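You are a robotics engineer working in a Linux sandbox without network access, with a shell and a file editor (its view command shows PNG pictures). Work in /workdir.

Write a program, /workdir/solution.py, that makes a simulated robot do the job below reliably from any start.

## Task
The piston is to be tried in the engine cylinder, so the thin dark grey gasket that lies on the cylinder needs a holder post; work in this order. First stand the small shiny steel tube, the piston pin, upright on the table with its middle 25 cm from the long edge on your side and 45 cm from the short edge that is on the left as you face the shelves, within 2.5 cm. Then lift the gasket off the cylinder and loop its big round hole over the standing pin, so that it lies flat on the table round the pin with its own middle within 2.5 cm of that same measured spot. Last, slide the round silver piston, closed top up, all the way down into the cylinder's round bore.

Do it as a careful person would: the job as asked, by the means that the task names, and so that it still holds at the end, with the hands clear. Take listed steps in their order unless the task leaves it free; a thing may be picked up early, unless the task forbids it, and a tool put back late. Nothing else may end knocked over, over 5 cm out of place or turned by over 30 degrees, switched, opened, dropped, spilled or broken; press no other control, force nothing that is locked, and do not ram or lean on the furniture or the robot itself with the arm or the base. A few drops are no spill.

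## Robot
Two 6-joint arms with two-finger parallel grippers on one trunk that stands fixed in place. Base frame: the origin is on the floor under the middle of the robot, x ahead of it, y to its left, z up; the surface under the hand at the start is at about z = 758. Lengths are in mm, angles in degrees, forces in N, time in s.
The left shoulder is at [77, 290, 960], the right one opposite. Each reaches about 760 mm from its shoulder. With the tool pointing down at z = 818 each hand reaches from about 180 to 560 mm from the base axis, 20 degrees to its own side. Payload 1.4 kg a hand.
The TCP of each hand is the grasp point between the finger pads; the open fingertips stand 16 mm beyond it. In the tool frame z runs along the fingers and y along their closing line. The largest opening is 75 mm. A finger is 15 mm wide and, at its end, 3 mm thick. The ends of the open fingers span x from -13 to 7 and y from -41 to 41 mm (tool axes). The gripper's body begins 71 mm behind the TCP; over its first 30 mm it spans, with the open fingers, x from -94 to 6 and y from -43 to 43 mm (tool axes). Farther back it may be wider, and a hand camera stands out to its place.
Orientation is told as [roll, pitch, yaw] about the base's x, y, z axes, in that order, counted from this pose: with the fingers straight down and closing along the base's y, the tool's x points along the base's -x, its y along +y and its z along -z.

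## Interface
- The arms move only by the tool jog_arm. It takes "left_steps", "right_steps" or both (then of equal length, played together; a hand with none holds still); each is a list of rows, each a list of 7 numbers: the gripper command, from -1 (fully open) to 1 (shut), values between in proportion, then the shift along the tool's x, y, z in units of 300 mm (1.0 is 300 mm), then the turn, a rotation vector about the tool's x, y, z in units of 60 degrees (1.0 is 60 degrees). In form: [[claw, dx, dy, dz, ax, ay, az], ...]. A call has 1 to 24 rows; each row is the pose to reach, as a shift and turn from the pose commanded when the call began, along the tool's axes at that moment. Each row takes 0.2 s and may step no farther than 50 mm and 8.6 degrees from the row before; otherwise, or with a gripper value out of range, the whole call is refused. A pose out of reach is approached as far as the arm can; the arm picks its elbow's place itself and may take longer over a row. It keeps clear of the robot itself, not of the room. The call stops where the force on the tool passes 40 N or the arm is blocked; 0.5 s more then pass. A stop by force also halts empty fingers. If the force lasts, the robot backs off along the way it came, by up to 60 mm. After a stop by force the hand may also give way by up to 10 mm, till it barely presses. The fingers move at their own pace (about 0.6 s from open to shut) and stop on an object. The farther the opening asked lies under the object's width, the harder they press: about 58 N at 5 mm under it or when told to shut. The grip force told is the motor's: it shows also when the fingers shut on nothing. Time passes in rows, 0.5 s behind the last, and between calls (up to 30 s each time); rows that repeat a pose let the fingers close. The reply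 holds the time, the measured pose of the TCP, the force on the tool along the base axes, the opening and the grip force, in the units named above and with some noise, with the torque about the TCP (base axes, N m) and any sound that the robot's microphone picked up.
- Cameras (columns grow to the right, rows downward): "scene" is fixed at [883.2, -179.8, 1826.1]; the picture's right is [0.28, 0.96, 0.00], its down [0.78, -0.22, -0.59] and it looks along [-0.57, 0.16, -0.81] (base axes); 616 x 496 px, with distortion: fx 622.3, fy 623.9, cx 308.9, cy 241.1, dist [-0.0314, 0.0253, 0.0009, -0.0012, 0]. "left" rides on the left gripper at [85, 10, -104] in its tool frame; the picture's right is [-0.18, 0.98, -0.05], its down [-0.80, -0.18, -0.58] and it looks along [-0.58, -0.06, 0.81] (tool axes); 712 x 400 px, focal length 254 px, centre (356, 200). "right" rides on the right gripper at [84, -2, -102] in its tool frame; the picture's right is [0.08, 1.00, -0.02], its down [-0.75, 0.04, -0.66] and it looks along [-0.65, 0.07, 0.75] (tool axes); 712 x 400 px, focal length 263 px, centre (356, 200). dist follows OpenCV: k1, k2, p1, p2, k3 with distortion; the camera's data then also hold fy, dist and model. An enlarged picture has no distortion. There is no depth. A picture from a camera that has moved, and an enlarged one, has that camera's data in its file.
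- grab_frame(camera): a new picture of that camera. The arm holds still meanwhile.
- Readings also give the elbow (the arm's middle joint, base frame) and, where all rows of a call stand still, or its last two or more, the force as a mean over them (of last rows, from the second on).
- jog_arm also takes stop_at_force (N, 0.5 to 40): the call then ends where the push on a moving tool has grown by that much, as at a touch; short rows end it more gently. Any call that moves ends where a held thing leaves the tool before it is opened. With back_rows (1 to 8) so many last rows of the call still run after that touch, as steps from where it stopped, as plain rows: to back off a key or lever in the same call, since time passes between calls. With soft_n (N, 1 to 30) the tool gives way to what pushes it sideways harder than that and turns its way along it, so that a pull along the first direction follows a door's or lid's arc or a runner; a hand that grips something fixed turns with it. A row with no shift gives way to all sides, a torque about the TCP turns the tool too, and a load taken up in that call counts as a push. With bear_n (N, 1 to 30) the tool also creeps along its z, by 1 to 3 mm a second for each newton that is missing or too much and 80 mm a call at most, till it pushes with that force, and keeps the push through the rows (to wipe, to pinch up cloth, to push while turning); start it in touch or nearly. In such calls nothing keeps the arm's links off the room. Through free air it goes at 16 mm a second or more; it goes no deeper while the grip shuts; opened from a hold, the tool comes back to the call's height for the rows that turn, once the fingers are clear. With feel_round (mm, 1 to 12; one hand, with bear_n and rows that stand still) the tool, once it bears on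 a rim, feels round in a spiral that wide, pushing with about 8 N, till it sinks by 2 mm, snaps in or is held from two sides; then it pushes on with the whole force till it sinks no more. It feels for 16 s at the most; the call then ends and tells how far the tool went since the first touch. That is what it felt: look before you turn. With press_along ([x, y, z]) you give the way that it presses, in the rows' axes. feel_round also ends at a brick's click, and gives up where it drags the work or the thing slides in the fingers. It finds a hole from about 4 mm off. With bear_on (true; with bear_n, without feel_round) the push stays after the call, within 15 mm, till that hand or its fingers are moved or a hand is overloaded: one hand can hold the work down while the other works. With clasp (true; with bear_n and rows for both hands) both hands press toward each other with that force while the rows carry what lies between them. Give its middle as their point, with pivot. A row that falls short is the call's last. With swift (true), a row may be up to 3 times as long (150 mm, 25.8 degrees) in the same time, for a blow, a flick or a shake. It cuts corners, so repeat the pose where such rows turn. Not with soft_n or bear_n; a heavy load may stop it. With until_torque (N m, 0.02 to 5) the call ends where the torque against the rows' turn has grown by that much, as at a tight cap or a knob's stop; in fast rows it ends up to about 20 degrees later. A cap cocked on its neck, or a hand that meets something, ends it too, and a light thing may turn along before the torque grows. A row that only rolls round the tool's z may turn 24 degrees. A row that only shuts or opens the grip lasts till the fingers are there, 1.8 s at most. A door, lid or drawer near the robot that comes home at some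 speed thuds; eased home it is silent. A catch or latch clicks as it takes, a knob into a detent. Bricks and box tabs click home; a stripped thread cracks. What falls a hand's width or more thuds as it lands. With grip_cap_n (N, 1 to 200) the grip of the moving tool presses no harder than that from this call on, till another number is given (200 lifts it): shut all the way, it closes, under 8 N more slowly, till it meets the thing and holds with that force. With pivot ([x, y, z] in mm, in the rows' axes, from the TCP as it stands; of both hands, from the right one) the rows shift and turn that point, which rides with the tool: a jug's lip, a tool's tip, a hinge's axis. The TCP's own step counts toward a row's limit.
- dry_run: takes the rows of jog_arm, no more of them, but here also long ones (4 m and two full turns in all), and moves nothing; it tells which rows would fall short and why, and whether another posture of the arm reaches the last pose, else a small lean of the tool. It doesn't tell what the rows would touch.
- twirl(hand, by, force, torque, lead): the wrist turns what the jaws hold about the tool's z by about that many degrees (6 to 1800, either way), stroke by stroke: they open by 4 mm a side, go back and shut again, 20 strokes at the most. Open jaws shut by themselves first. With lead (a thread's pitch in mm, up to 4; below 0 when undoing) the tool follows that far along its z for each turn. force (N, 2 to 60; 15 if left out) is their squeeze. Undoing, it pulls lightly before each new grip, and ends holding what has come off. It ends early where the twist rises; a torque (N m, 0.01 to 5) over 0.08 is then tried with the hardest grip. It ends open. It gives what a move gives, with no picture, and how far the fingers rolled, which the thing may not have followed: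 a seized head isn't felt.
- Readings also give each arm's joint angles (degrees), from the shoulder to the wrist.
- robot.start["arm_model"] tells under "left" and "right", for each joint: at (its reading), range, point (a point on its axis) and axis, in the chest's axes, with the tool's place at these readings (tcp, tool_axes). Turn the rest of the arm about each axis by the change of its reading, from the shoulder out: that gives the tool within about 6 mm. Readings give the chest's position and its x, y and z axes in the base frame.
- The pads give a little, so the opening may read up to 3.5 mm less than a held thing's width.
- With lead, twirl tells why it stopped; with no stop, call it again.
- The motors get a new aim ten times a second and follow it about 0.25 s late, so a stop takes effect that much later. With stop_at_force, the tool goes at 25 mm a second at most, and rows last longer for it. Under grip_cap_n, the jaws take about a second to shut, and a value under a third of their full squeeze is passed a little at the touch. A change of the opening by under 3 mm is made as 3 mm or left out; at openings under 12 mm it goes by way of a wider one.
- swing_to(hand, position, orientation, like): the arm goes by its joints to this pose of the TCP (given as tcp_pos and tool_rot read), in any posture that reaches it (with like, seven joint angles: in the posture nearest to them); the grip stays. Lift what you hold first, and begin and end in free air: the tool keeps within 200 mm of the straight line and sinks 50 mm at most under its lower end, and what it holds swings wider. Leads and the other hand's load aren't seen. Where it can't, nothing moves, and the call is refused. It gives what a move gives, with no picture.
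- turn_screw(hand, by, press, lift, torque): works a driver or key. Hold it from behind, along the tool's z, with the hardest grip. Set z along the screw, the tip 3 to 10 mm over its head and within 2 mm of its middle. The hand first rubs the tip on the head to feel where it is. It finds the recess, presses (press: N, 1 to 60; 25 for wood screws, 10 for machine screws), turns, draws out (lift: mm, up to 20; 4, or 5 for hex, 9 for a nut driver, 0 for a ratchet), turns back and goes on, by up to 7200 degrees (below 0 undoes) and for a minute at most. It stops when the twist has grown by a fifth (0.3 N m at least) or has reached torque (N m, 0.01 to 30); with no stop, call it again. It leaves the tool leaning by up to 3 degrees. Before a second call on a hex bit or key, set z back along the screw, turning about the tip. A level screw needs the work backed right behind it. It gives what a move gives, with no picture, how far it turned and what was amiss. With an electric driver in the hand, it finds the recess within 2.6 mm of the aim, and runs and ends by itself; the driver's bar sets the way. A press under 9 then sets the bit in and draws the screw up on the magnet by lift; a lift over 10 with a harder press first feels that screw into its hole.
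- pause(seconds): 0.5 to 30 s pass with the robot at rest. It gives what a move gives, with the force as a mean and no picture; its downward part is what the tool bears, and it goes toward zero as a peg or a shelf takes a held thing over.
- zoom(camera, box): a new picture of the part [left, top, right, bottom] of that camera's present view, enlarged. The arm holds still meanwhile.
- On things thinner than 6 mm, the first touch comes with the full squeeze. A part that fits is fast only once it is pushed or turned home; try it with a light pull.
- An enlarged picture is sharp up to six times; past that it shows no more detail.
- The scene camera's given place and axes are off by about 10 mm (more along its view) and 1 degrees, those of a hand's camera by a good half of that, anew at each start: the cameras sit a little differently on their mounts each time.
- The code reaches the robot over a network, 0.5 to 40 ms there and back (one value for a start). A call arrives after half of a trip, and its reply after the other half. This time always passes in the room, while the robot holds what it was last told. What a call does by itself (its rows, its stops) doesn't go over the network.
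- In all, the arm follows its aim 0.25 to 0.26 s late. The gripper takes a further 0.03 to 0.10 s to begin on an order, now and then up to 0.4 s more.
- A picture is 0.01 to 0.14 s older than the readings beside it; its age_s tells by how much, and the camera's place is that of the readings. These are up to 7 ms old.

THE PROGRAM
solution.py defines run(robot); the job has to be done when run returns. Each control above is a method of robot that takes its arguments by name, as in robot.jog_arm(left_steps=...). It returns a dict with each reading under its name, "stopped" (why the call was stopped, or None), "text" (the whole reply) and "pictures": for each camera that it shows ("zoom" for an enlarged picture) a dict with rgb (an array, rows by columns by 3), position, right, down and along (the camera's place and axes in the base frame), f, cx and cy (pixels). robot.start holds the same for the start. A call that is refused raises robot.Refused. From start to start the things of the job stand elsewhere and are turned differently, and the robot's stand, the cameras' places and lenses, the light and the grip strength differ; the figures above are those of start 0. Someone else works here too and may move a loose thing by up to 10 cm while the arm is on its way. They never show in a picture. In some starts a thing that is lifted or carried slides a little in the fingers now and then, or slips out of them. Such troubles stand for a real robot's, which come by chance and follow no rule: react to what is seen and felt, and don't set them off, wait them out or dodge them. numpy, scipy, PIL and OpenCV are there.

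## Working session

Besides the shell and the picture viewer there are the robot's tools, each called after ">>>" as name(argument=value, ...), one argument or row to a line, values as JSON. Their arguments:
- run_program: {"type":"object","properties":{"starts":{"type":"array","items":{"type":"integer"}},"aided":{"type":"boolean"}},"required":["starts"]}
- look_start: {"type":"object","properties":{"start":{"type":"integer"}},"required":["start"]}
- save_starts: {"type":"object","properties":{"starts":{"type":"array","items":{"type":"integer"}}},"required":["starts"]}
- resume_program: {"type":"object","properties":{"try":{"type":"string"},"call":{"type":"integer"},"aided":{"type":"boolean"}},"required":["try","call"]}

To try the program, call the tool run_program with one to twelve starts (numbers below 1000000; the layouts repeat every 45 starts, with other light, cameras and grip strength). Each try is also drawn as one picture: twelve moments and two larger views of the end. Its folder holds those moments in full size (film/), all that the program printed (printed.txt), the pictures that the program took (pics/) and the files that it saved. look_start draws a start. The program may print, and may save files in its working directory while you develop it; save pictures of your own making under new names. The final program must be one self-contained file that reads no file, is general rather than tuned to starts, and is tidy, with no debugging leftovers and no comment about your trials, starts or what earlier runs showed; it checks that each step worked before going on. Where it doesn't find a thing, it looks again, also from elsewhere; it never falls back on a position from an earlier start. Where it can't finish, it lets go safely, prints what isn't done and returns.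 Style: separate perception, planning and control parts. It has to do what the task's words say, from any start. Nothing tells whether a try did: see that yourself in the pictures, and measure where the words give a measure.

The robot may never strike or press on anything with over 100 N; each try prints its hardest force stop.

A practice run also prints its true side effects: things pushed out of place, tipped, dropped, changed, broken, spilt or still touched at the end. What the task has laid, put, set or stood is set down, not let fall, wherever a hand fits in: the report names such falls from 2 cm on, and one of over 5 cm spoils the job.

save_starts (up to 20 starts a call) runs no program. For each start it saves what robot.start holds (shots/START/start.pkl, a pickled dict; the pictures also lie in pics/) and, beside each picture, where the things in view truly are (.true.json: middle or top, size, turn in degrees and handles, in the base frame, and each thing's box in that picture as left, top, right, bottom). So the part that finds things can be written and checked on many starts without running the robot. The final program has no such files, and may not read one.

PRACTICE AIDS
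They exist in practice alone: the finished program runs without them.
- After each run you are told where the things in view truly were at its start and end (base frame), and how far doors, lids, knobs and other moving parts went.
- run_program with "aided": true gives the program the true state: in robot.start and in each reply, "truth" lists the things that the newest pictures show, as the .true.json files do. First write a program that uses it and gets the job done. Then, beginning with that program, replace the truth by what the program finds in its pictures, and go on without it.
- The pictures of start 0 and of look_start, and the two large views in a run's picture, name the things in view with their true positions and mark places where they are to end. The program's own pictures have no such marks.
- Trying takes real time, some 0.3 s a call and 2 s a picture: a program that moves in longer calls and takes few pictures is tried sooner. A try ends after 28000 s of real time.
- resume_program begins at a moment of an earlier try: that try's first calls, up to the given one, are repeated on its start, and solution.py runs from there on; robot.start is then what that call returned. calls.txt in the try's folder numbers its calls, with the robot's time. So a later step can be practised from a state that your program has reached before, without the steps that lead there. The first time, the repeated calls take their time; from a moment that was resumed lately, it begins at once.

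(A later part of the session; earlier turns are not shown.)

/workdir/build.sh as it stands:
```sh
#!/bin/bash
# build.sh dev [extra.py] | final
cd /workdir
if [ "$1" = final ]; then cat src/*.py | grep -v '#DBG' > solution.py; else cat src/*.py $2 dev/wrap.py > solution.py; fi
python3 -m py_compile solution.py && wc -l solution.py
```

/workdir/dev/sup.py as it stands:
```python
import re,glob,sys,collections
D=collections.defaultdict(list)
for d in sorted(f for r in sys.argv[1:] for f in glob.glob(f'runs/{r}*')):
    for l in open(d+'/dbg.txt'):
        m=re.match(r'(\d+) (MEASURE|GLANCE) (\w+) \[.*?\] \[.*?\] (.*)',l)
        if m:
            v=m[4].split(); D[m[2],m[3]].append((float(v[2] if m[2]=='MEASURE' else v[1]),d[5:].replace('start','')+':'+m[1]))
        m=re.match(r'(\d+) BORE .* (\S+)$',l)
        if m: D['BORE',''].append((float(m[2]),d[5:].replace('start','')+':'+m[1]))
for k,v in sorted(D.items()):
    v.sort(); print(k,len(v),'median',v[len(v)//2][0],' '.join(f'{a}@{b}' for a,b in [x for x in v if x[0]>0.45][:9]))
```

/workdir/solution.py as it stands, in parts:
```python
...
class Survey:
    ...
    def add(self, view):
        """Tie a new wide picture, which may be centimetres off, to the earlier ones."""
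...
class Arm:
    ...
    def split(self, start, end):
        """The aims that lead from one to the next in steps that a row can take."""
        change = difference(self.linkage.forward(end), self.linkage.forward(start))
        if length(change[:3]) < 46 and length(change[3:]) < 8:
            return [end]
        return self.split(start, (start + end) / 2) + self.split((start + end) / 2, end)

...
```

>>> run_program(
  starts=[116,135,136,137,138,139,140,141,142,143,144,145],
  aided=true,
)

```text
start 116: the program ran to its end; ended at 433 s after 201 calls; force stops 0; side effects: none; picture: runs/054_start116/film.png
truly, at the start (base frame, mm): wrist pin middle [626.0, 92.0, 788.0], turned -61.0 degrees; folding table top top [681.0, -197.0, 767.0], turned -85.0 degrees; steel head gasket middle [575.0, -36.0, 842.0], turned -85.0 degrees; piston middle [311.0, -20.0, 788.0], turned -41.0 degrees; engine cylinder middle [574.0, -25.0, 804.0], turned -85.0 degrees; short socket middle [641.0, -320.0, 781.0], turned -112.0 degrees
truly, at the end (base frame, mm): wrist pin middle [440.0, 240.0, 788.0], turned -30.0 degrees; folding table top top [681.0, -197.0, 767.0], turned -85.0 degrees; steel head gasket middle [437.0, 237.0, 767.0], turned -99.0 degrees; piston middle [571.0, -20.0, 788.0], turned -39.0 degrees; cylinder stud middle [555.0, 586.0, 771.0], turned -82.0 degrees; cylinder stud middle [560.0, 606.0, 771.0], turned -84.0 degrees; cylinder stud middle [552.0, 626.0, 771.0], turned -86.0 degrees; cylinder stud middle [556.0, 646.0, 771.0], turned -88.0 degrees
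truly, parts that move: small torque wrench setting grip turns from 0 (shut) to 270 (open) degrees: 0 at the start, 0 to 0 on the way, 0 at the end
The job is done.

start 135: the program ran to its end; ended at 409 s after 195 calls; force stops 0; side effects: none; picture: runs/054_start135/film.png
truly, at the start (base frame, mm): wrist pin middle [491.0, 84.0, 782.0], turned 175.0 degrees; folding table top top [580.0, -342.0, 758.0], turned -92.0 degrees; steel head gasket middle [354.0, -162.0, 825.0], turned -92.0 degrees; piston middle [257.0, -20.0, 776.0], turned -75.0 degrees; cylinder bore top [355.0, -147.0, 758.0], turned -104.0 degrees; engine cylinder middle [354.0, -150.0, 791.0], turned -92.0 degrees; head nut middle [587.0, 10.0, 762.0], turned 36.0 degrees; short socket middle [522.0, -466.0, 771.0], turned -119.0 degrees; can lid middle [615.0, -467.0, 940.0], turned -17.0 degrees; head nut middle [623.0, 18.0, 762.0], turned -30.0 degrees; parts cleaner can middle [615.0, -467.0, 847.0], turned -17.0 degrees; spark plug middle [663.0, 301.0, 833.0], turned -102.0 degrees; cylinder head middle [659.0, 285.0, 791.0], turned -102.0 degrees; steel rule middle [519.0, -522.0, 759.0], turned 180.0 degrees; head nut middle [677.0, 16.0, 762.0], turned -128.0 degrees
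truly, at the end (base frame, mm): wrist pin middle [391.0, 126.0, 782.0], turned 175.0 degrees; folding table top top [580.0, -342.0, 758.0], turned -92.0 degrees; steel head gasket middle [396.0, 130.0, 758.0], turned 47.0 degrees; piston middle [351.0, -146.0, 776.0], turned -124.0 degrees; cylinder bore top [351.0, -145.0, 758.0], turned -103.0 degrees; short socket middle [522.0, -466.0, 771.0], turned -119.0 degrees; steel rule middle [519.0, -522.0, 759.0], turned 180.0 degrees; can lid middle [615.0, -467.0, 940.0], turned -17.0 degrees; engine cylinder middle [351.0, -149.0, 791.0], turned -91.0 degrees; small torque wrench setting grip middle [456.0, -724.0, 774.0], turned to 0.0 degrees (shut 0.0, open 270.0); small ratchet middle [561.0, -565.0, 767.0], turned -163.0 degrees; parts cleaner can middle [615.0, -467.0, 847.0], turned -17.0 degrees; taper punch middle [558.0, -645.0, 764.0], turned 114.0 degrees
truly, parts that move: small torque wrench setting grip turns from 0 (shut) to 270 (open) degrees: 0 at the start, 0 to 0 on the way, 0 at the end
The job is done.

start 136: the program ran to its end; ended at 429 s after 196 calls; force stops 0; side effects: none; picture: runs/054_start136/film.png
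truly, at the start (base frame, mm): wrist pin middle [534.0, 172.0, 790.0], turned 7.0 degrees; folding table top top [652.0, -284.0, 767.0], turned -89.0 degrees; steel head gasket middle [414.0, -117.0, 839.0], turned -89.0 degrees; piston middle [221.0, -44.0, 787.0], turned 81.0 degrees; cylinder bore top [414.0, -101.0, 767.0], turned -101.0 degrees; engine cylinder middle [414.0, -105.0, 802.0], turned -89.0 degrees; cylinder stud middle [587.0, 508.0, 771.0], turned -86.0 degrees; cylinder stud middle [587.0, 546.0, 771.0], turned -90.0 degrees; cylinder stud middle [593.0, 526.0, 771.0], turned -88.0 degrees; cylinder stud middle [593.0, 565.0, 771.0], turned -92.0 degrees
truly, at the end (base frame, mm): wrist pin middle [441.0, 170.0, 790.0], turned 11.0 degrees; folding table top top [652.0, -284.0, 767.0], turned -89.0 degrees; steel head gasket middle [443.0, 174.0, 767.0], turned 66.0 degrees; piston middle [413.0, -101.0, 787.0], turned 72.0 degrees; cylinder bore top [413.0, -101.0, 767.0], turned -102.0 degrees; steel rule middle [584.0, -488.0, 768.0], turned -163.0 degrees; small torque wrench setting grip middle [548.0, -672.0, 783.0], turned to 0.0 degrees (shut 0.0, open 270.0); short socket middle [598.0, -431.0, 781.0], turned -135.0 degrees
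truly, parts that move: small torque wrench setting grip turns from 0 (shut) to 270 (open) degrees: 0 at the start, 0 to 0 on the way, 0 at the end
The job is done.

start 137: the program ran to its end; ended at 518 s after 245 calls; force stops 0; side effects: none; picture: runs/054_start137/film.png
truly, at the start (base frame, mm): wrist pin middle [601.0, 271.0, 789.0], turned -133.0 degrees; folding table top top [640.0, -211.0, 767.0], turned -87.0 degrees; steel head gasket middle [495.0, -17.0, 835.0], turned -87.0 degrees; piston middle [270.0, 47.0, 786.0], turned 162.0 degrees; engine cylinder middle [495.0, -5.0, 801.0], turned -87.0 degrees
truly, at the end (base frame, mm): 
Setback: the piston is not where it was.
The job is done.

start 138: the program ran to its end; ended at 430 s after 197 calls; force stops 0; side effects: none; picture: runs/054_start138/film.png
truly, at the start (base frame, mm): wrist pin middle [568.0, 140.0, 788.0], turned 146.0 degrees; steel head gasket middle [499.0, -175.0, 831.0], turned -95.0 degrees; piston middle [274.0, -42.0, 783.0], turned 51.0 degrees; engine cylinder middle [500.0, -163.0, 797.0], turned -95.0 degrees; cylinder stud middle [661.0, 436.0, 768.0], turned -92.0 degrees; cylinder stud middle [664.0, 476.0, 768.0], turned -96.0 degrees; cylinder stud middle [668.0, 456.0, 768.0], turned -94.0 degrees; cylinder stud middle [671.0, 493.0, 768.0], turned -98.0 degrees
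truly, at the end (base frame, mm): wrist pin middle [486.0, 114.0, 788.0], turned 140.0 degrees; folding table top top [656.0, -358.0, 764.0], turned -95.0 degrees; steel head gasket middle [490.0, 112.0, 765.0], turned -47.0 degrees; piston middle [498.0, -159.0, 783.0], turned 111.0 degrees; cylinder bore top [498.0, -159.0, 765.0], turned -108.0 degrees; short socket middle [567.0, -509.0, 778.0], turned -149.0 degrees
truly, parts that move: small torque wrench setting grip turns from 0 (shut) to 270 (open) degrees: 0 at the start, 0 to 0 on the way, 0 at the end
The job is done.

start 139: the program ran to its end; ended at 445 s after 205 calls; force stops 0; side effects: none; picture: runs/054_start139/film.png
truly, at the start (base frame, mm): wrist pin middle [728.0, 71.0, 777.0], turned 168.0 degrees; folding table top top [610.0, -339.0, 754.0], turned -96.0 degrees; steel head gasket middle [570.0, -163.0, 828.0], turned -96.0 degrees; piston middle [408.0, -41.0, 775.0], turned 124.0 degrees; cylinder bore top [572.0, -148.0, 754.0], turned -108.0 degrees; engine cylinder middle [572.0, -152.0, 790.0], turned -96.0 degrees; short socket middle [564.0, -416.0, 768.0], turned -86.0 degrees; cylinder stud middle [641.0, 454.0, 758.0], turned -93.0 degrees
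truly, at the end (base frame, mm): wrist pin middle [455.0, 140.0, 777.0], turned 163.0 degrees; folding table top top [610.0, -339.0, 754.0], turned -96.0 degrees; steel head gasket middle [458.0, 139.0, 755.0], turned -67.0 degrees; piston middle [567.0, -152.0, 775.0], turned 102.0 degrees; steel rule middle [536.0, -515.0, 755.0], turned 176.0 degrees; small torque wrench setting grip middle [459.0, -711.0, 771.0], turned to 0.0 degrees (shut 0.0, open 270.0); can lid middle [636.0, -467.0, 936.0], turned -21.0 degrees; short socket middle [564.0, -416.0, 768.0], turned -86.0 degrees; small ratchet middle [575.0, -560.0, 764.0], turned -167.0 degrees; parts cleaner can middle [636.0, -467.0, 844.0], turned -21.0 degrees
truly, parts that move: small torque wrench setting grip turns from 0 (shut) to 270 (open) degrees: 0 at the start, 0 to 0 on the way, 0 at the end
The job is done.

start 140: the program ran to its end; ended at 429 s after 195 calls; force stops 0; side effects: none; picture: runs/054_start140/film.png
truly, at the start (base frame, mm): 
truly, at the end (base frame, mm): wrist pin middle [450.0, 188.0, 786.0], turned -88.0 degrees; folding table top top [665.0, -264.0, 761.0], turned -89.0 degrees; steel head gasket middle [451.0, 186.0, 762.0], turned -62.0 degrees; piston middle [604.0, -82.0, 781.0], turned 41.0 degrees; cylinder stud middle [587.0, 525.0, 765.0], turned -86.0 degrees; cylinder stud middle [585.0, 564.0, 765.0], turned -90.0 degrees; small torque wrench setting grip middle [567.0, -654.0, 778.0], turned to 0.0 degrees (shut 0.0, open 270.0); cylinder stud middle [592.0, 546.0, 765.0], turned -88.0 degrees
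truly, parts that move: small torque wrench setting grip turns from 0 (shut) to 270 (open) degrees: 0 at the start, 0 to 0 on the way, 0 at the end
The job is done.

start 141: the program ran to its end; ended at 497 s after 236 calls; force stops 0; side effects: none; picture: runs/054_start141/film.png
truly, at the start (base frame, mm): wrist pin middle [643.0, 97.0, 785.0], turned -174.0 degrees; folding table top top [653.0, -293.0, 762.0], turned -90.0 degrees; steel head gasket middle [518.0, -88.0, 829.0], turned -90.0 degrees; piston middle [272.0, -107.0, 781.0], turned -47.0 degrees; cylinder bore top [518.0, -72.0, 762.0], turned -102.0 degrees; engine cylinder middle [518.0, -75.0, 795.0], turned -90.0 degrees
truly, at the end (base frame, mm): wrist pin middle [446.0, 166.0, 785.0], turned -171.0 degrees; folding table top top [653.0, -293.0, 762.0], turned -90.0 degrees; steel head gasket middle [441.0, 162.0, 763.0], turned -109.0 degrees; piston middle [516.0, -73.0, 781.0], turned -78.0 degrees; cylinder bore top [516.0, -73.0, 762.0], turned -98.0 degrees; short socket middle [591.0, -447.0, 776.0], turned -81.0 degrees; cylinder stud middle [595.0, 500.0, 766.0], turned -87.0 degrees; small torque wrench setting grip middle [545.0, -680.0, 779.0], turned to 0.0 degrees (shut 0.0, open 270.0); cylinder stud middle [595.0, 538.0, 766.0], turned -91.0 degrees; cylinder stud middle [601.0, 518.0, 766.0], turned -89.0 degrees
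truly, parts that move: small torque wrench setting grip turns from 0 (shut) to 270 (open) degrees: 0 at the start, 0 to 0 on the way, 0 at the end
The job is done.

start 142: the program ran to its end; ended at 418 s after 195 calls; force stops 0; side effects: none; picture: runs/054_start142/film.png
truly, at the start (base frame, mm): wrist pin middle [559.0, 77.0, 786.0], turned -150.0 degrees; folding table top top [812.0, 4.0, 764.0], turned -48.0 degrees; steel head gasket middle [504.0, -45.0, 831.0], turned -48.0 degrees; piston middle [428.0, -216.0, 783.0], turned 31.0 degrees; cylinder bore top [493.0, -33.0, 765.0], turned -60.0 degrees; spark plug middle [407.0, 474.0, 837.0], turned 28.0 degrees; cylinder stud middle [242.0, 556.0, 768.0], turned -45.0 degrees; cylinder stud middle [233.0, 575.0, 768.0], turned -47.0 degrees; cylinder head middle [421.0, 480.0, 797.0], turned 28.0 degrees; cylinder stud middle [216.0, 586.0, 768.0], turned -49.0 degrees; cylinder stud middle [207.0, 604.0, 768.0], turned -51.0 degrees; lube dish middle [446.0, 663.0, 786.0], turned -42.0 degrees; engine cylinder middle [495.0, -35.0, 797.0], turned -48.0 degrees; head nut middle [573.0, 304.0, 768.0], turned -60.0 degrees; nut dish middle [657.0, 426.0, 786.0], turned -60.0 degrees
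truly, at the end (base frame, mm): wrist pin middle [352.0, 208.0, 786.0], turned -144.0 degrees; folding table top top [812.0, 4.0, 764.0], turned -48.0 degrees; steel head gasket middle [354.0, 213.0, 765.0], turned 72.0 degrees; piston middle [489.0, -31.0, 783.0], turned 36.0 degrees; cylinder bore top [489.0, -31.0, 765.0], turned -56.0 degrees
The job is done.

start 143: the program ran to its end; ended at 553 s after 252 calls; force stops 0; side effects: none; picture: runs/054_start143/film.png
truly, at the start (base frame, mm): wrist pin middle [670.0, 195.0, 785.0], turned 144.0 degrees; folding table top top [676.0, -278.0, 763.0], turned -90.0 degrees; steel head gasket middle [639.0, -108.0, 832.0], turned -90.0 degrees; piston middle [435.0, -16.0, 782.0], turned 121.0 degrees; cylinder bore top [639.0, -93.0, 763.0], turned -102.0 degrees; engine cylinder middle [639.0, -96.0, 797.0], turned -90.0 degrees
truly, at the end (base frame, mm): wrist pin middle [473.0, 181.0, 785.0], turned 137.0 degrees; folding table top top [676.0, -278.0, 763.0], turned -90.0 degrees; steel head gasket middle [475.0, 182.0, 764.0], turned -84.0 degrees; piston middle [636.0, -94.0, 782.0], turned 96.0 degrees; cylinder bore top [636.0, -94.0, 763.0], turned -99.0 degrees
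truly, parts that move: small torque wrench setting grip turns from 0 (shut) to 270 (open) degrees: 0 at the start, 0 to 0 on the way, 0 at the end
Setback: the piston is not where it was.
The job is done.

start 144: the program ran to its end; ended at 518 s after 242 calls; force stops 0; side effects: none; picture: runs/054_start144/film.png
truly, at the start (base frame, mm): wrist pin middle [518.0, 128.0, 784.0], turned -164.0 degrees; folding table top top [625.0, -284.0, 761.0], turned -94.0 degrees; steel head gasket middle [451.0, -101.0, 834.0], turned -94.0 degrees; piston middle [273.0, -184.0, 781.0], turned -97.0 degrees; cylinder bore top [452.0, -86.0, 761.0], turned -106.0 degrees; engine cylinder middle [451.0, -90.0, 797.0], turned -94.0 degrees; cylinder stud middle [624.0, 511.0, 764.0], turned -91.0 degrees; cylinder stud middle [626.0, 548.0, 764.0], turned -95.0 degrees; cylinder stud middle [631.0, 530.0, 764.0], turned -93.0 degrees; steel rule middle [517.0, -414.0, 762.0], turned -137.0 degrees; cylinder stud middle [634.0, 567.0, 764.0], turned -97.0 degrees; can lid middle [655.0, -411.0, 943.0], turned -19.0 degrees; short socket middle [550.0, -431.0, 775.0], turned -140.0 degrees
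truly, at the end (base frame, mm): wrist pin middle [448.0, 189.0, 784.0], turned -161.0 degrees; folding table top top [625.0, -284.0, 761.0], turned -94.0 degrees; steel head gasket middle [446.0, 193.0, 761.0], turned 113.0 degrees; piston middle [451.0, -86.0, 781.0], turned -73.0 degrees; cylinder bore top [451.0, -86.0, 761.0], turned -105.0 degrees; steel rule middle [517.0, -414.0, 762.0], turned -137.0 degrees; small torque wrench setting grip middle [489.0, -662.0, 778.0], turned to 0.0 degrees (shut 0.0, open 270.0); short socket middle [550.0, -431.0, 775.0], turned -140.0 degrees; can lid middle [655.0, -411.0, 943.0], turned -19.0 degrees; small ratchet middle [599.0, -506.0, 771.0], turned -165.0 degrees
truly, parts that move: small torque wrench setting grip turns from 0 (shut) to 270 (open) degrees: 0 at the start, 0 to 0 on the way, 0 at the end
Setback: the piston is not where it was.
The job is done.

start 145: the program ran to its end; ended at 428 s after 201 calls; force stops 0; side effects: none; picture: runs/054_start145/film.png
truly, at the start (base frame, mm): wrist pin middle [570.0, 123.0, 779.0], turned 70.0 degrees; folding table top top [561.0, -366.0, 756.0], turned -96.0 degrees; steel head gasket middle [539.0, -193.0, 824.0], turned -96.0 degrees; piston middle [413.0, -22.0, 775.0], turned 128.0 degrees; cylinder bore top [540.0, -178.0, 756.0], turned -108.0 degrees; engine cylinder middle [540.0, -181.0, 790.0], turned -96.0 degrees; cylinder stud middle [593.0, 428.0, 760.0], turned -93.0 degrees; cylinder stud middle [597.0, 466.0, 760.0], turned -97.0 degrees; cylinder stud middle [601.0, 445.0, 760.0], turned -95.0 degrees; cylinder stud middle [605.0, 485.0, 760.0], turned -99.0 degrees; short socket middle [515.0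, -451.0, 770.0], turned -118.0 degrees
truly, at the end (base frame, mm): wrist pin middle [406.0, 111.0, 779.0], turned 61.0 degrees; folding table top top [561.0, -366.0, 756.0], turned -96.0 degrees; steel head gasket middle [411.0, 115.0, 757.0], turned 0.0 degrees; piston middle [539.0, -178.0, 775.0], turned 124.0 degrees; cylinder bore top [539.0, -178.0, 756.0], turned -110.0 degrees; steel rule middle [448.0, -550.0, 757.0], turned 177.0 degrees; can lid middle [587.0, -494.0, 939.0], turned -21.0 degrees; short socket middle [515.0, -451.0, 770.0], turned -118.0 degrees; small ratchet middle [526.0, -587.0, 766.0], turned -167.0 degrees; small torque wrench setting grip middle [410.0, -738.0, 773.0], turned to 0.0 degrees (shut 0.0, open 270.0); parts cleaner can middle [587.0, -494.0, 846.0], turned -21.0 degrees; taper punch middle [518.0, -667.0, 763.0], turned 110.0 degrees
truly, parts that move: small torque wrench setting grip turns from 0 (shut) to 270 (open) degrees: 0 at the start, 0 to 0 on the way, 0 at the end
The job is done.
```

```bash
cd /workdir && python3 dev/res.py 54; python3 dev/sup.py 54; python3 dev/hset.py 54; for s in 141; do echo == $s; grep -E "HOLD|SETBACK|ENTRY|PLAN|left the tool|SOUND|REGRIP|BORE" runs/054_start$s/dbg.txt | sed 's/  */ /g' | cut -c1-150 | head -42; done
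```

```text
054_start116 201 pin [-1.  3.] 0 gasket [ 1. -0.] 0 piston [ -1.   4. -16.] cyl [-2.  1.] 3.0 dips 1 plans nggs setb 0
054_start135 195 pin [-6. -0.] 0 gasket [-10.   5.] 0 piston [  0.   3. -15.] cyl [-3.  1.] 1.0 dips 1 plans nggs setb 0
054_start136 196 pin [-3.  2.] 0 gasket [-7.  4.] 0 piston [  0.   3. -15.] cyl [-1.  1.] -1.0 dips 1 plans nggs setb 0
054_start137 245 pin [-7. -3.] 0 gasket [-7. -0.] 0 piston [ -3.   0. -15.] cyl [0. 0.] 0.0 dips 1 plans nggss setb 1
054_start138 197 pin [-0. -5.] 0 gasket [ 1. -1.] 0 piston [  0.   3. -14.] cyl [-2.  1.] -1.0 dips 1 plans nggs setb 0
054_start139 205 pin [-5.  1.] 0 gasket [-4.  4.] 0 piston [  0.   3. -15.] cyl [-5. -3.] 2.0 dips 1 plans nggs setb 0
054_start140 195 pin [-1. -2.] 0 gasket [ 1. -1.] 0 piston [  0.   4. -15.] cyl [-3. -2.] -2.0 dips 1 plans nggs setb 0
054_start141 236 pin [-4. -2.] 0 gasket [-0. -7.] 0 piston [  0.   3. -14.] cyl [-2. -1.] 4.0 dips 1 plans nggss setb 0
054_start142 195 pin [-4. -0.] 0 gasket [-7.  4.] 0 piston [ -6.   4. -14.] cyl [0. 0.] 0.0 dips 1 plans nggs setb 0
054_start143 252 pin [-4.  2.] 0 gasket [-5.  4.] 0 piston [  0.   3. -15.] cyl [-3. -1.] 3.0 dips 1 plans nggss setb 1
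054_start144 242 pin [-5. -5.] 0 gasket [-8. -7.] 0 piston [  0.   4. -16.] cyl [0. 0.] 1.0 dips 1 plans nggss setb 1
054_start145 201 pin [-3.  1.] 0 gasket [-8.  6.] 0 piston [  1.   3. -15.] cyl [-2.  0.] -2.0 dips 1 plans nggs setb 0
054_start116 166 before [2.07 1.14 6.  ] 0 after [1.   1.89 0.63] 2 true 3 sup 0.82
054_start143 223 before [ 0.55 -2.89 -3.23] 1 after [ 0.82 -2.59 -3.81] 2 true 2 sup 0.72
32
== 141
52 PLAN pin left room 1.0 lean 38.0 swing 0.0 -0.0
87 PLAN gasket right room 1.0 lean 20.0 swing 0.0 -3.67
99 PLAN gasket left room 1.0 lean 25.0 swing 37.35 -1.55
111 HOLD gasket [-2.46 -0.7 1.5 ] -4.16 0.93 tilted [-2.52 -0.65 1.51] [ 0.06 -0. ] 0.93
113 HOLD gasket [0.37 0.3 0.23] 0.02 0.96 tilted [0.21 0.5 0.29] [ 0.14 -0.05] 0.97
148 PLAN piston right room 1.0 lean 20.0 swing 20.0 0.0
157 HOLD piston [ 0.47 -0.31 0.07] -0.24 0.84 tilted [ 0.48 -0.28 0.05] [ 0.03 -0.04] 0.84
161 HOLD piston [-0.16 0.32 -0.37] 6.32 0.83 tilted [-0.22 0.32 -0.33] [ 0.03 -0.01] 0.82
164 ENTRY dip [-4.79 -0.24 -2.74] 7.16 -175.09
165 ENTRY lean [ 2.36 -1.07 -1.8 ] 4.78 -175.09
167 HOLD piston [-0.43 -0.38 0.53] 2.69 0.85 tilted [-0.07 -0.15 0.27] [-0.27 -0.19] 0.85
167 ENTRY roll [ 4.48 0.29 -4.13] -1.6 -175.09
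168 ENTRY wobble [ 3.86 1.21 -12.37] -0.78 -175.09
194 BORE [-0.58 -0.48 54.74] 1.35 0.9
194 PLAN piston right room 1.0 lean 20.0 swing 0.0 0.0
234 BORE [-1.46 -0.57 0.69] 1.46 0.83
```

```bash
cd /workdir && cp -r src src_old10 && ./build.sh final && (python3 -m pyflakes solution.py 2>&1 | head); for f in src/*.py; do grep -v '#DBG' $f | awk -v f=$(basename $f) 'length>100{print f": "length": "$0}'; done; python3 - <<'EOF'
import ast,re,collections
s=open('/workdir/solution.py').read(); t=ast.parse(s)
words=collections.Counter(re.findall(r'[A-Za-z_]\w*',re.sub(r'"""[\s\S]*?"""','',s)))
names=set()
for n in ast.walk(t):
    if isinstance(n,(ast.FunctionDef,ast.ClassDef)): names.add(n.name)
    if isinstance(n,ast.Name) and isinstance(n.ctx,ast.Store): names.add(n.id)
    if isinstance(n,ast.Attribute) and isinstance(n.ctx,ast.Store): names.add(n.attr)
print('once:',[n for n in names if words[n]<2])
for f in ast.walk(t):
    if isinstance(f,ast.FunctionDef):
        st={n.id for n in ast.walk(f) if isinstance(n,ast.Name) and isinstance(n.ctx,ast.Store)}|{a.arg for a in f.args.args}
        ld={n.id for n in ast.walk(f) if isinstance(n,ast.Name) and isinstance(n.ctx,ast.Load)}
        u=st-ld-{'_','self'}
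        if u: print(f.name,u)
print([l for l in s.split('\n') if '#' in l and '====' not in l])
EOF
```

```text
2464 solution.py
python3.13: No module named pyflakes
00_head.py: 101:                 step = np.linalg.solve(slope.T @ slope + 1e-4 * np.eye(6), slope.T @ (error * lever))
10_view.py: 101:     return np.concatenate([function(part) for part in np.array_split(items, len(items) // size + 1)])
20_survey.py: 102:         bent = self.linkage.forward(posture.joints + posture.play + zero + sag * self.torques(*chain))
20_survey.py: 105:         return np.c_[by_base, by_zero, by_joint * self.torques(*chain), np.kron(np.eye(2), tool[:3, :3])]
20_survey.py: 101:         flexed, points, axes = self.linkage.chain(joints + flex * np.array([0, -0.5, 1, -0.5, 0, 0]))
20_survey.py: 102:         for row, column in np.argwhere(shared[rim:-rim:stride, rim:-rim:stride] > 0.9) * stride + rim:
20_survey.py: 109:                 link[6 * i:6 * i + 6, first:first + size] = self.arms[station.camera].slopes(station.posture)
30_table.py: 101:     spans = np.vstack([long_edge - long_edge.mean(0), np.cross(short_edge - short_edge.mean(0), EZ)])
35_things.py: 103:         return [(*top[:2], (top[2] > 0.1) & ~from_above), (hem, foot[1], (foot[2] > 0.1) | from_below),
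35_things.py: 102:     return [polyline(mirrored(rim), 5, closed=True), polyline(mirrored(slot), 5, closed=True, trim=3),
35_things.py: 108: GASKET_DETAILS = plate_details(GASKET_RIM, [(52.8, 29.3), (72.3, 29.3)], [(-30.3, 32.2), (26.8, 34.6)], 3.9)
35_things.py: 102: DECK_DETAILS = plate_details(DECK_RIM, [(52, 28.4), (70.6, 28.4)], [(-29.2, 31.4), (26.1, 34.2)], 3.7)
35_things.py: 104:     return [(TABLE_Z + scale * (rest + shape.height), np.arange(0.93, 1.08, 0.035) if rest else [scale])
35_things.py: 101:         thirds = [(outside < 0) & (np.round(1.5 * local[..., 0] / half[0]) == i) for i in (-1, 0, 1)]
35_things.py: 107:     terms = np.concatenate([(rays[:, rows] * other[:, columns] + rays[:, columns] * other[:, rows])[chosen]
35_things.py: 101:     (low, middle, high), ahead, aside = values[real].T[..., None], axes[real, :, 0], axes[real, :, 2]
35_things.py: 103:     return joined(*((view.eye + radius * (ahead * steep - side * aside / steep), -ahead - side * aside)
35_things.py: 101:     near = box_distance(centres, np.r_[region[0], TABLE_Z - 10], np.r_[region[1], TABLE_Z + 140]) < 0
35_things.py: 101:                                                 tangents @ axes[i])[0].mean(1), np.arange(len(axes)))
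35_things.py: 105:         guesses.sort(key=lambda guess: -guess.support * guess.evidence(closest_views(guess, views)) ** 2)
40_plan.py: 101:         "right": [(330, -180, 980, 0, 0, 0), (330, -80, 920, -15, -8, 0), (400, -20, 940, 20, 5, 15),
40_plan.py: 101:             yield arm, lean, turn(thing.tilt * level(way + 90)) @ attitude(way + about + swing, lean)
40_plan.py: 102:                     key=lambda item: item[0] + 60 * (abs(item[1][2][:, 1] @ piston.along(EX)) < 0.85))
40_plan.py: 108:     return touches(arms, gasket, sorted(places, key=lambda p: length([p - over, p + way - over]).max())[:3])
40_plan.py: 101:     return [target.moved(pose(pivot, turn((ahead + swing) * EZ)) @ pose(-pivot)) for swing in swings]
40_plan.py: 103:             yield from (each for each in turned(grip, standing, place) if stands_free(each, obstacles))
40_plan.py: 103:     """For each grip that can take the thing: its ease, and the thing, the grip and the best target."""
40_plan.py: 106:         return [(self.tool(-self.depth - downward * angle / 100, self.way + angle, width * (angle < 360)),
50_control.py: 101:         aims = [aim for start, end in zip([self.aim] + aims, aims) for aim in self.split(start, end)]
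50_control.py: 101:             rows = [np.r_[claw, s[:3, 3] / 300, turn_vector(s[:3, :3]) / 60].tolist() for s in steps]
50_control.py: 102:         self.play_rows(list(np.linspace(self.aim, self.joints + self.lead_for(self.joints, push), 5)))
55_bench.py: 103:         """Bare places on the table, off the spot and easy to reach; the nearest to the thing first."""
55_bench.py: 104:                   and any(240 < length((place - arm.linkage.points[0])[:2]) < 420 for arm in self.arms)]
55_bench.py: 101:         """Feel that the load is there and look how it sits; the fingers hide too much of the pin."""
55_bench.py: 104:         arm.load = held.moved(inverse(arm.pose)) if held.support > 0.5 else replace(arm.load, support=0)
60_job.py: 103:         near = thing.skin if thing.shape.barrel else carry(thing.frame, [grip.tool[:3, 3] * [1, 1, 0]])
60_job.py: 102:         """Slide the gasket to where the fingers can take it, if need be, and carry it to a target."""
60_job.py: 101:             return room and 300 + 50 * room - angle_between(choice[1].tool[:3, 2], -EZ) - length(way)
60_job.py: 106:             wall = max((180, 135, -135), key=lambda wall: merit([wall], overhang(gasket, cylinder, wall)))
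60_job.py: 107:             ways = [way for way in ways if all(stands_free(gasket.moved(pose(part)), bench.all_but(GASKET))
once: ['wrapped', '__post_init__']
['# Geometry', '# Perception: pictures and edges', '# Perception: where the hands and cameras truly are', "# Perception: the table's edges", '# Perception: the things', 'GASKET_WALLS = {180: 17.6, 135: 20.6, -135: 20.6, 90: 17.6, -90: 17.6}  # heading: width', '# Planning', '# Control', '# The bench: what is where', '# The job']
```

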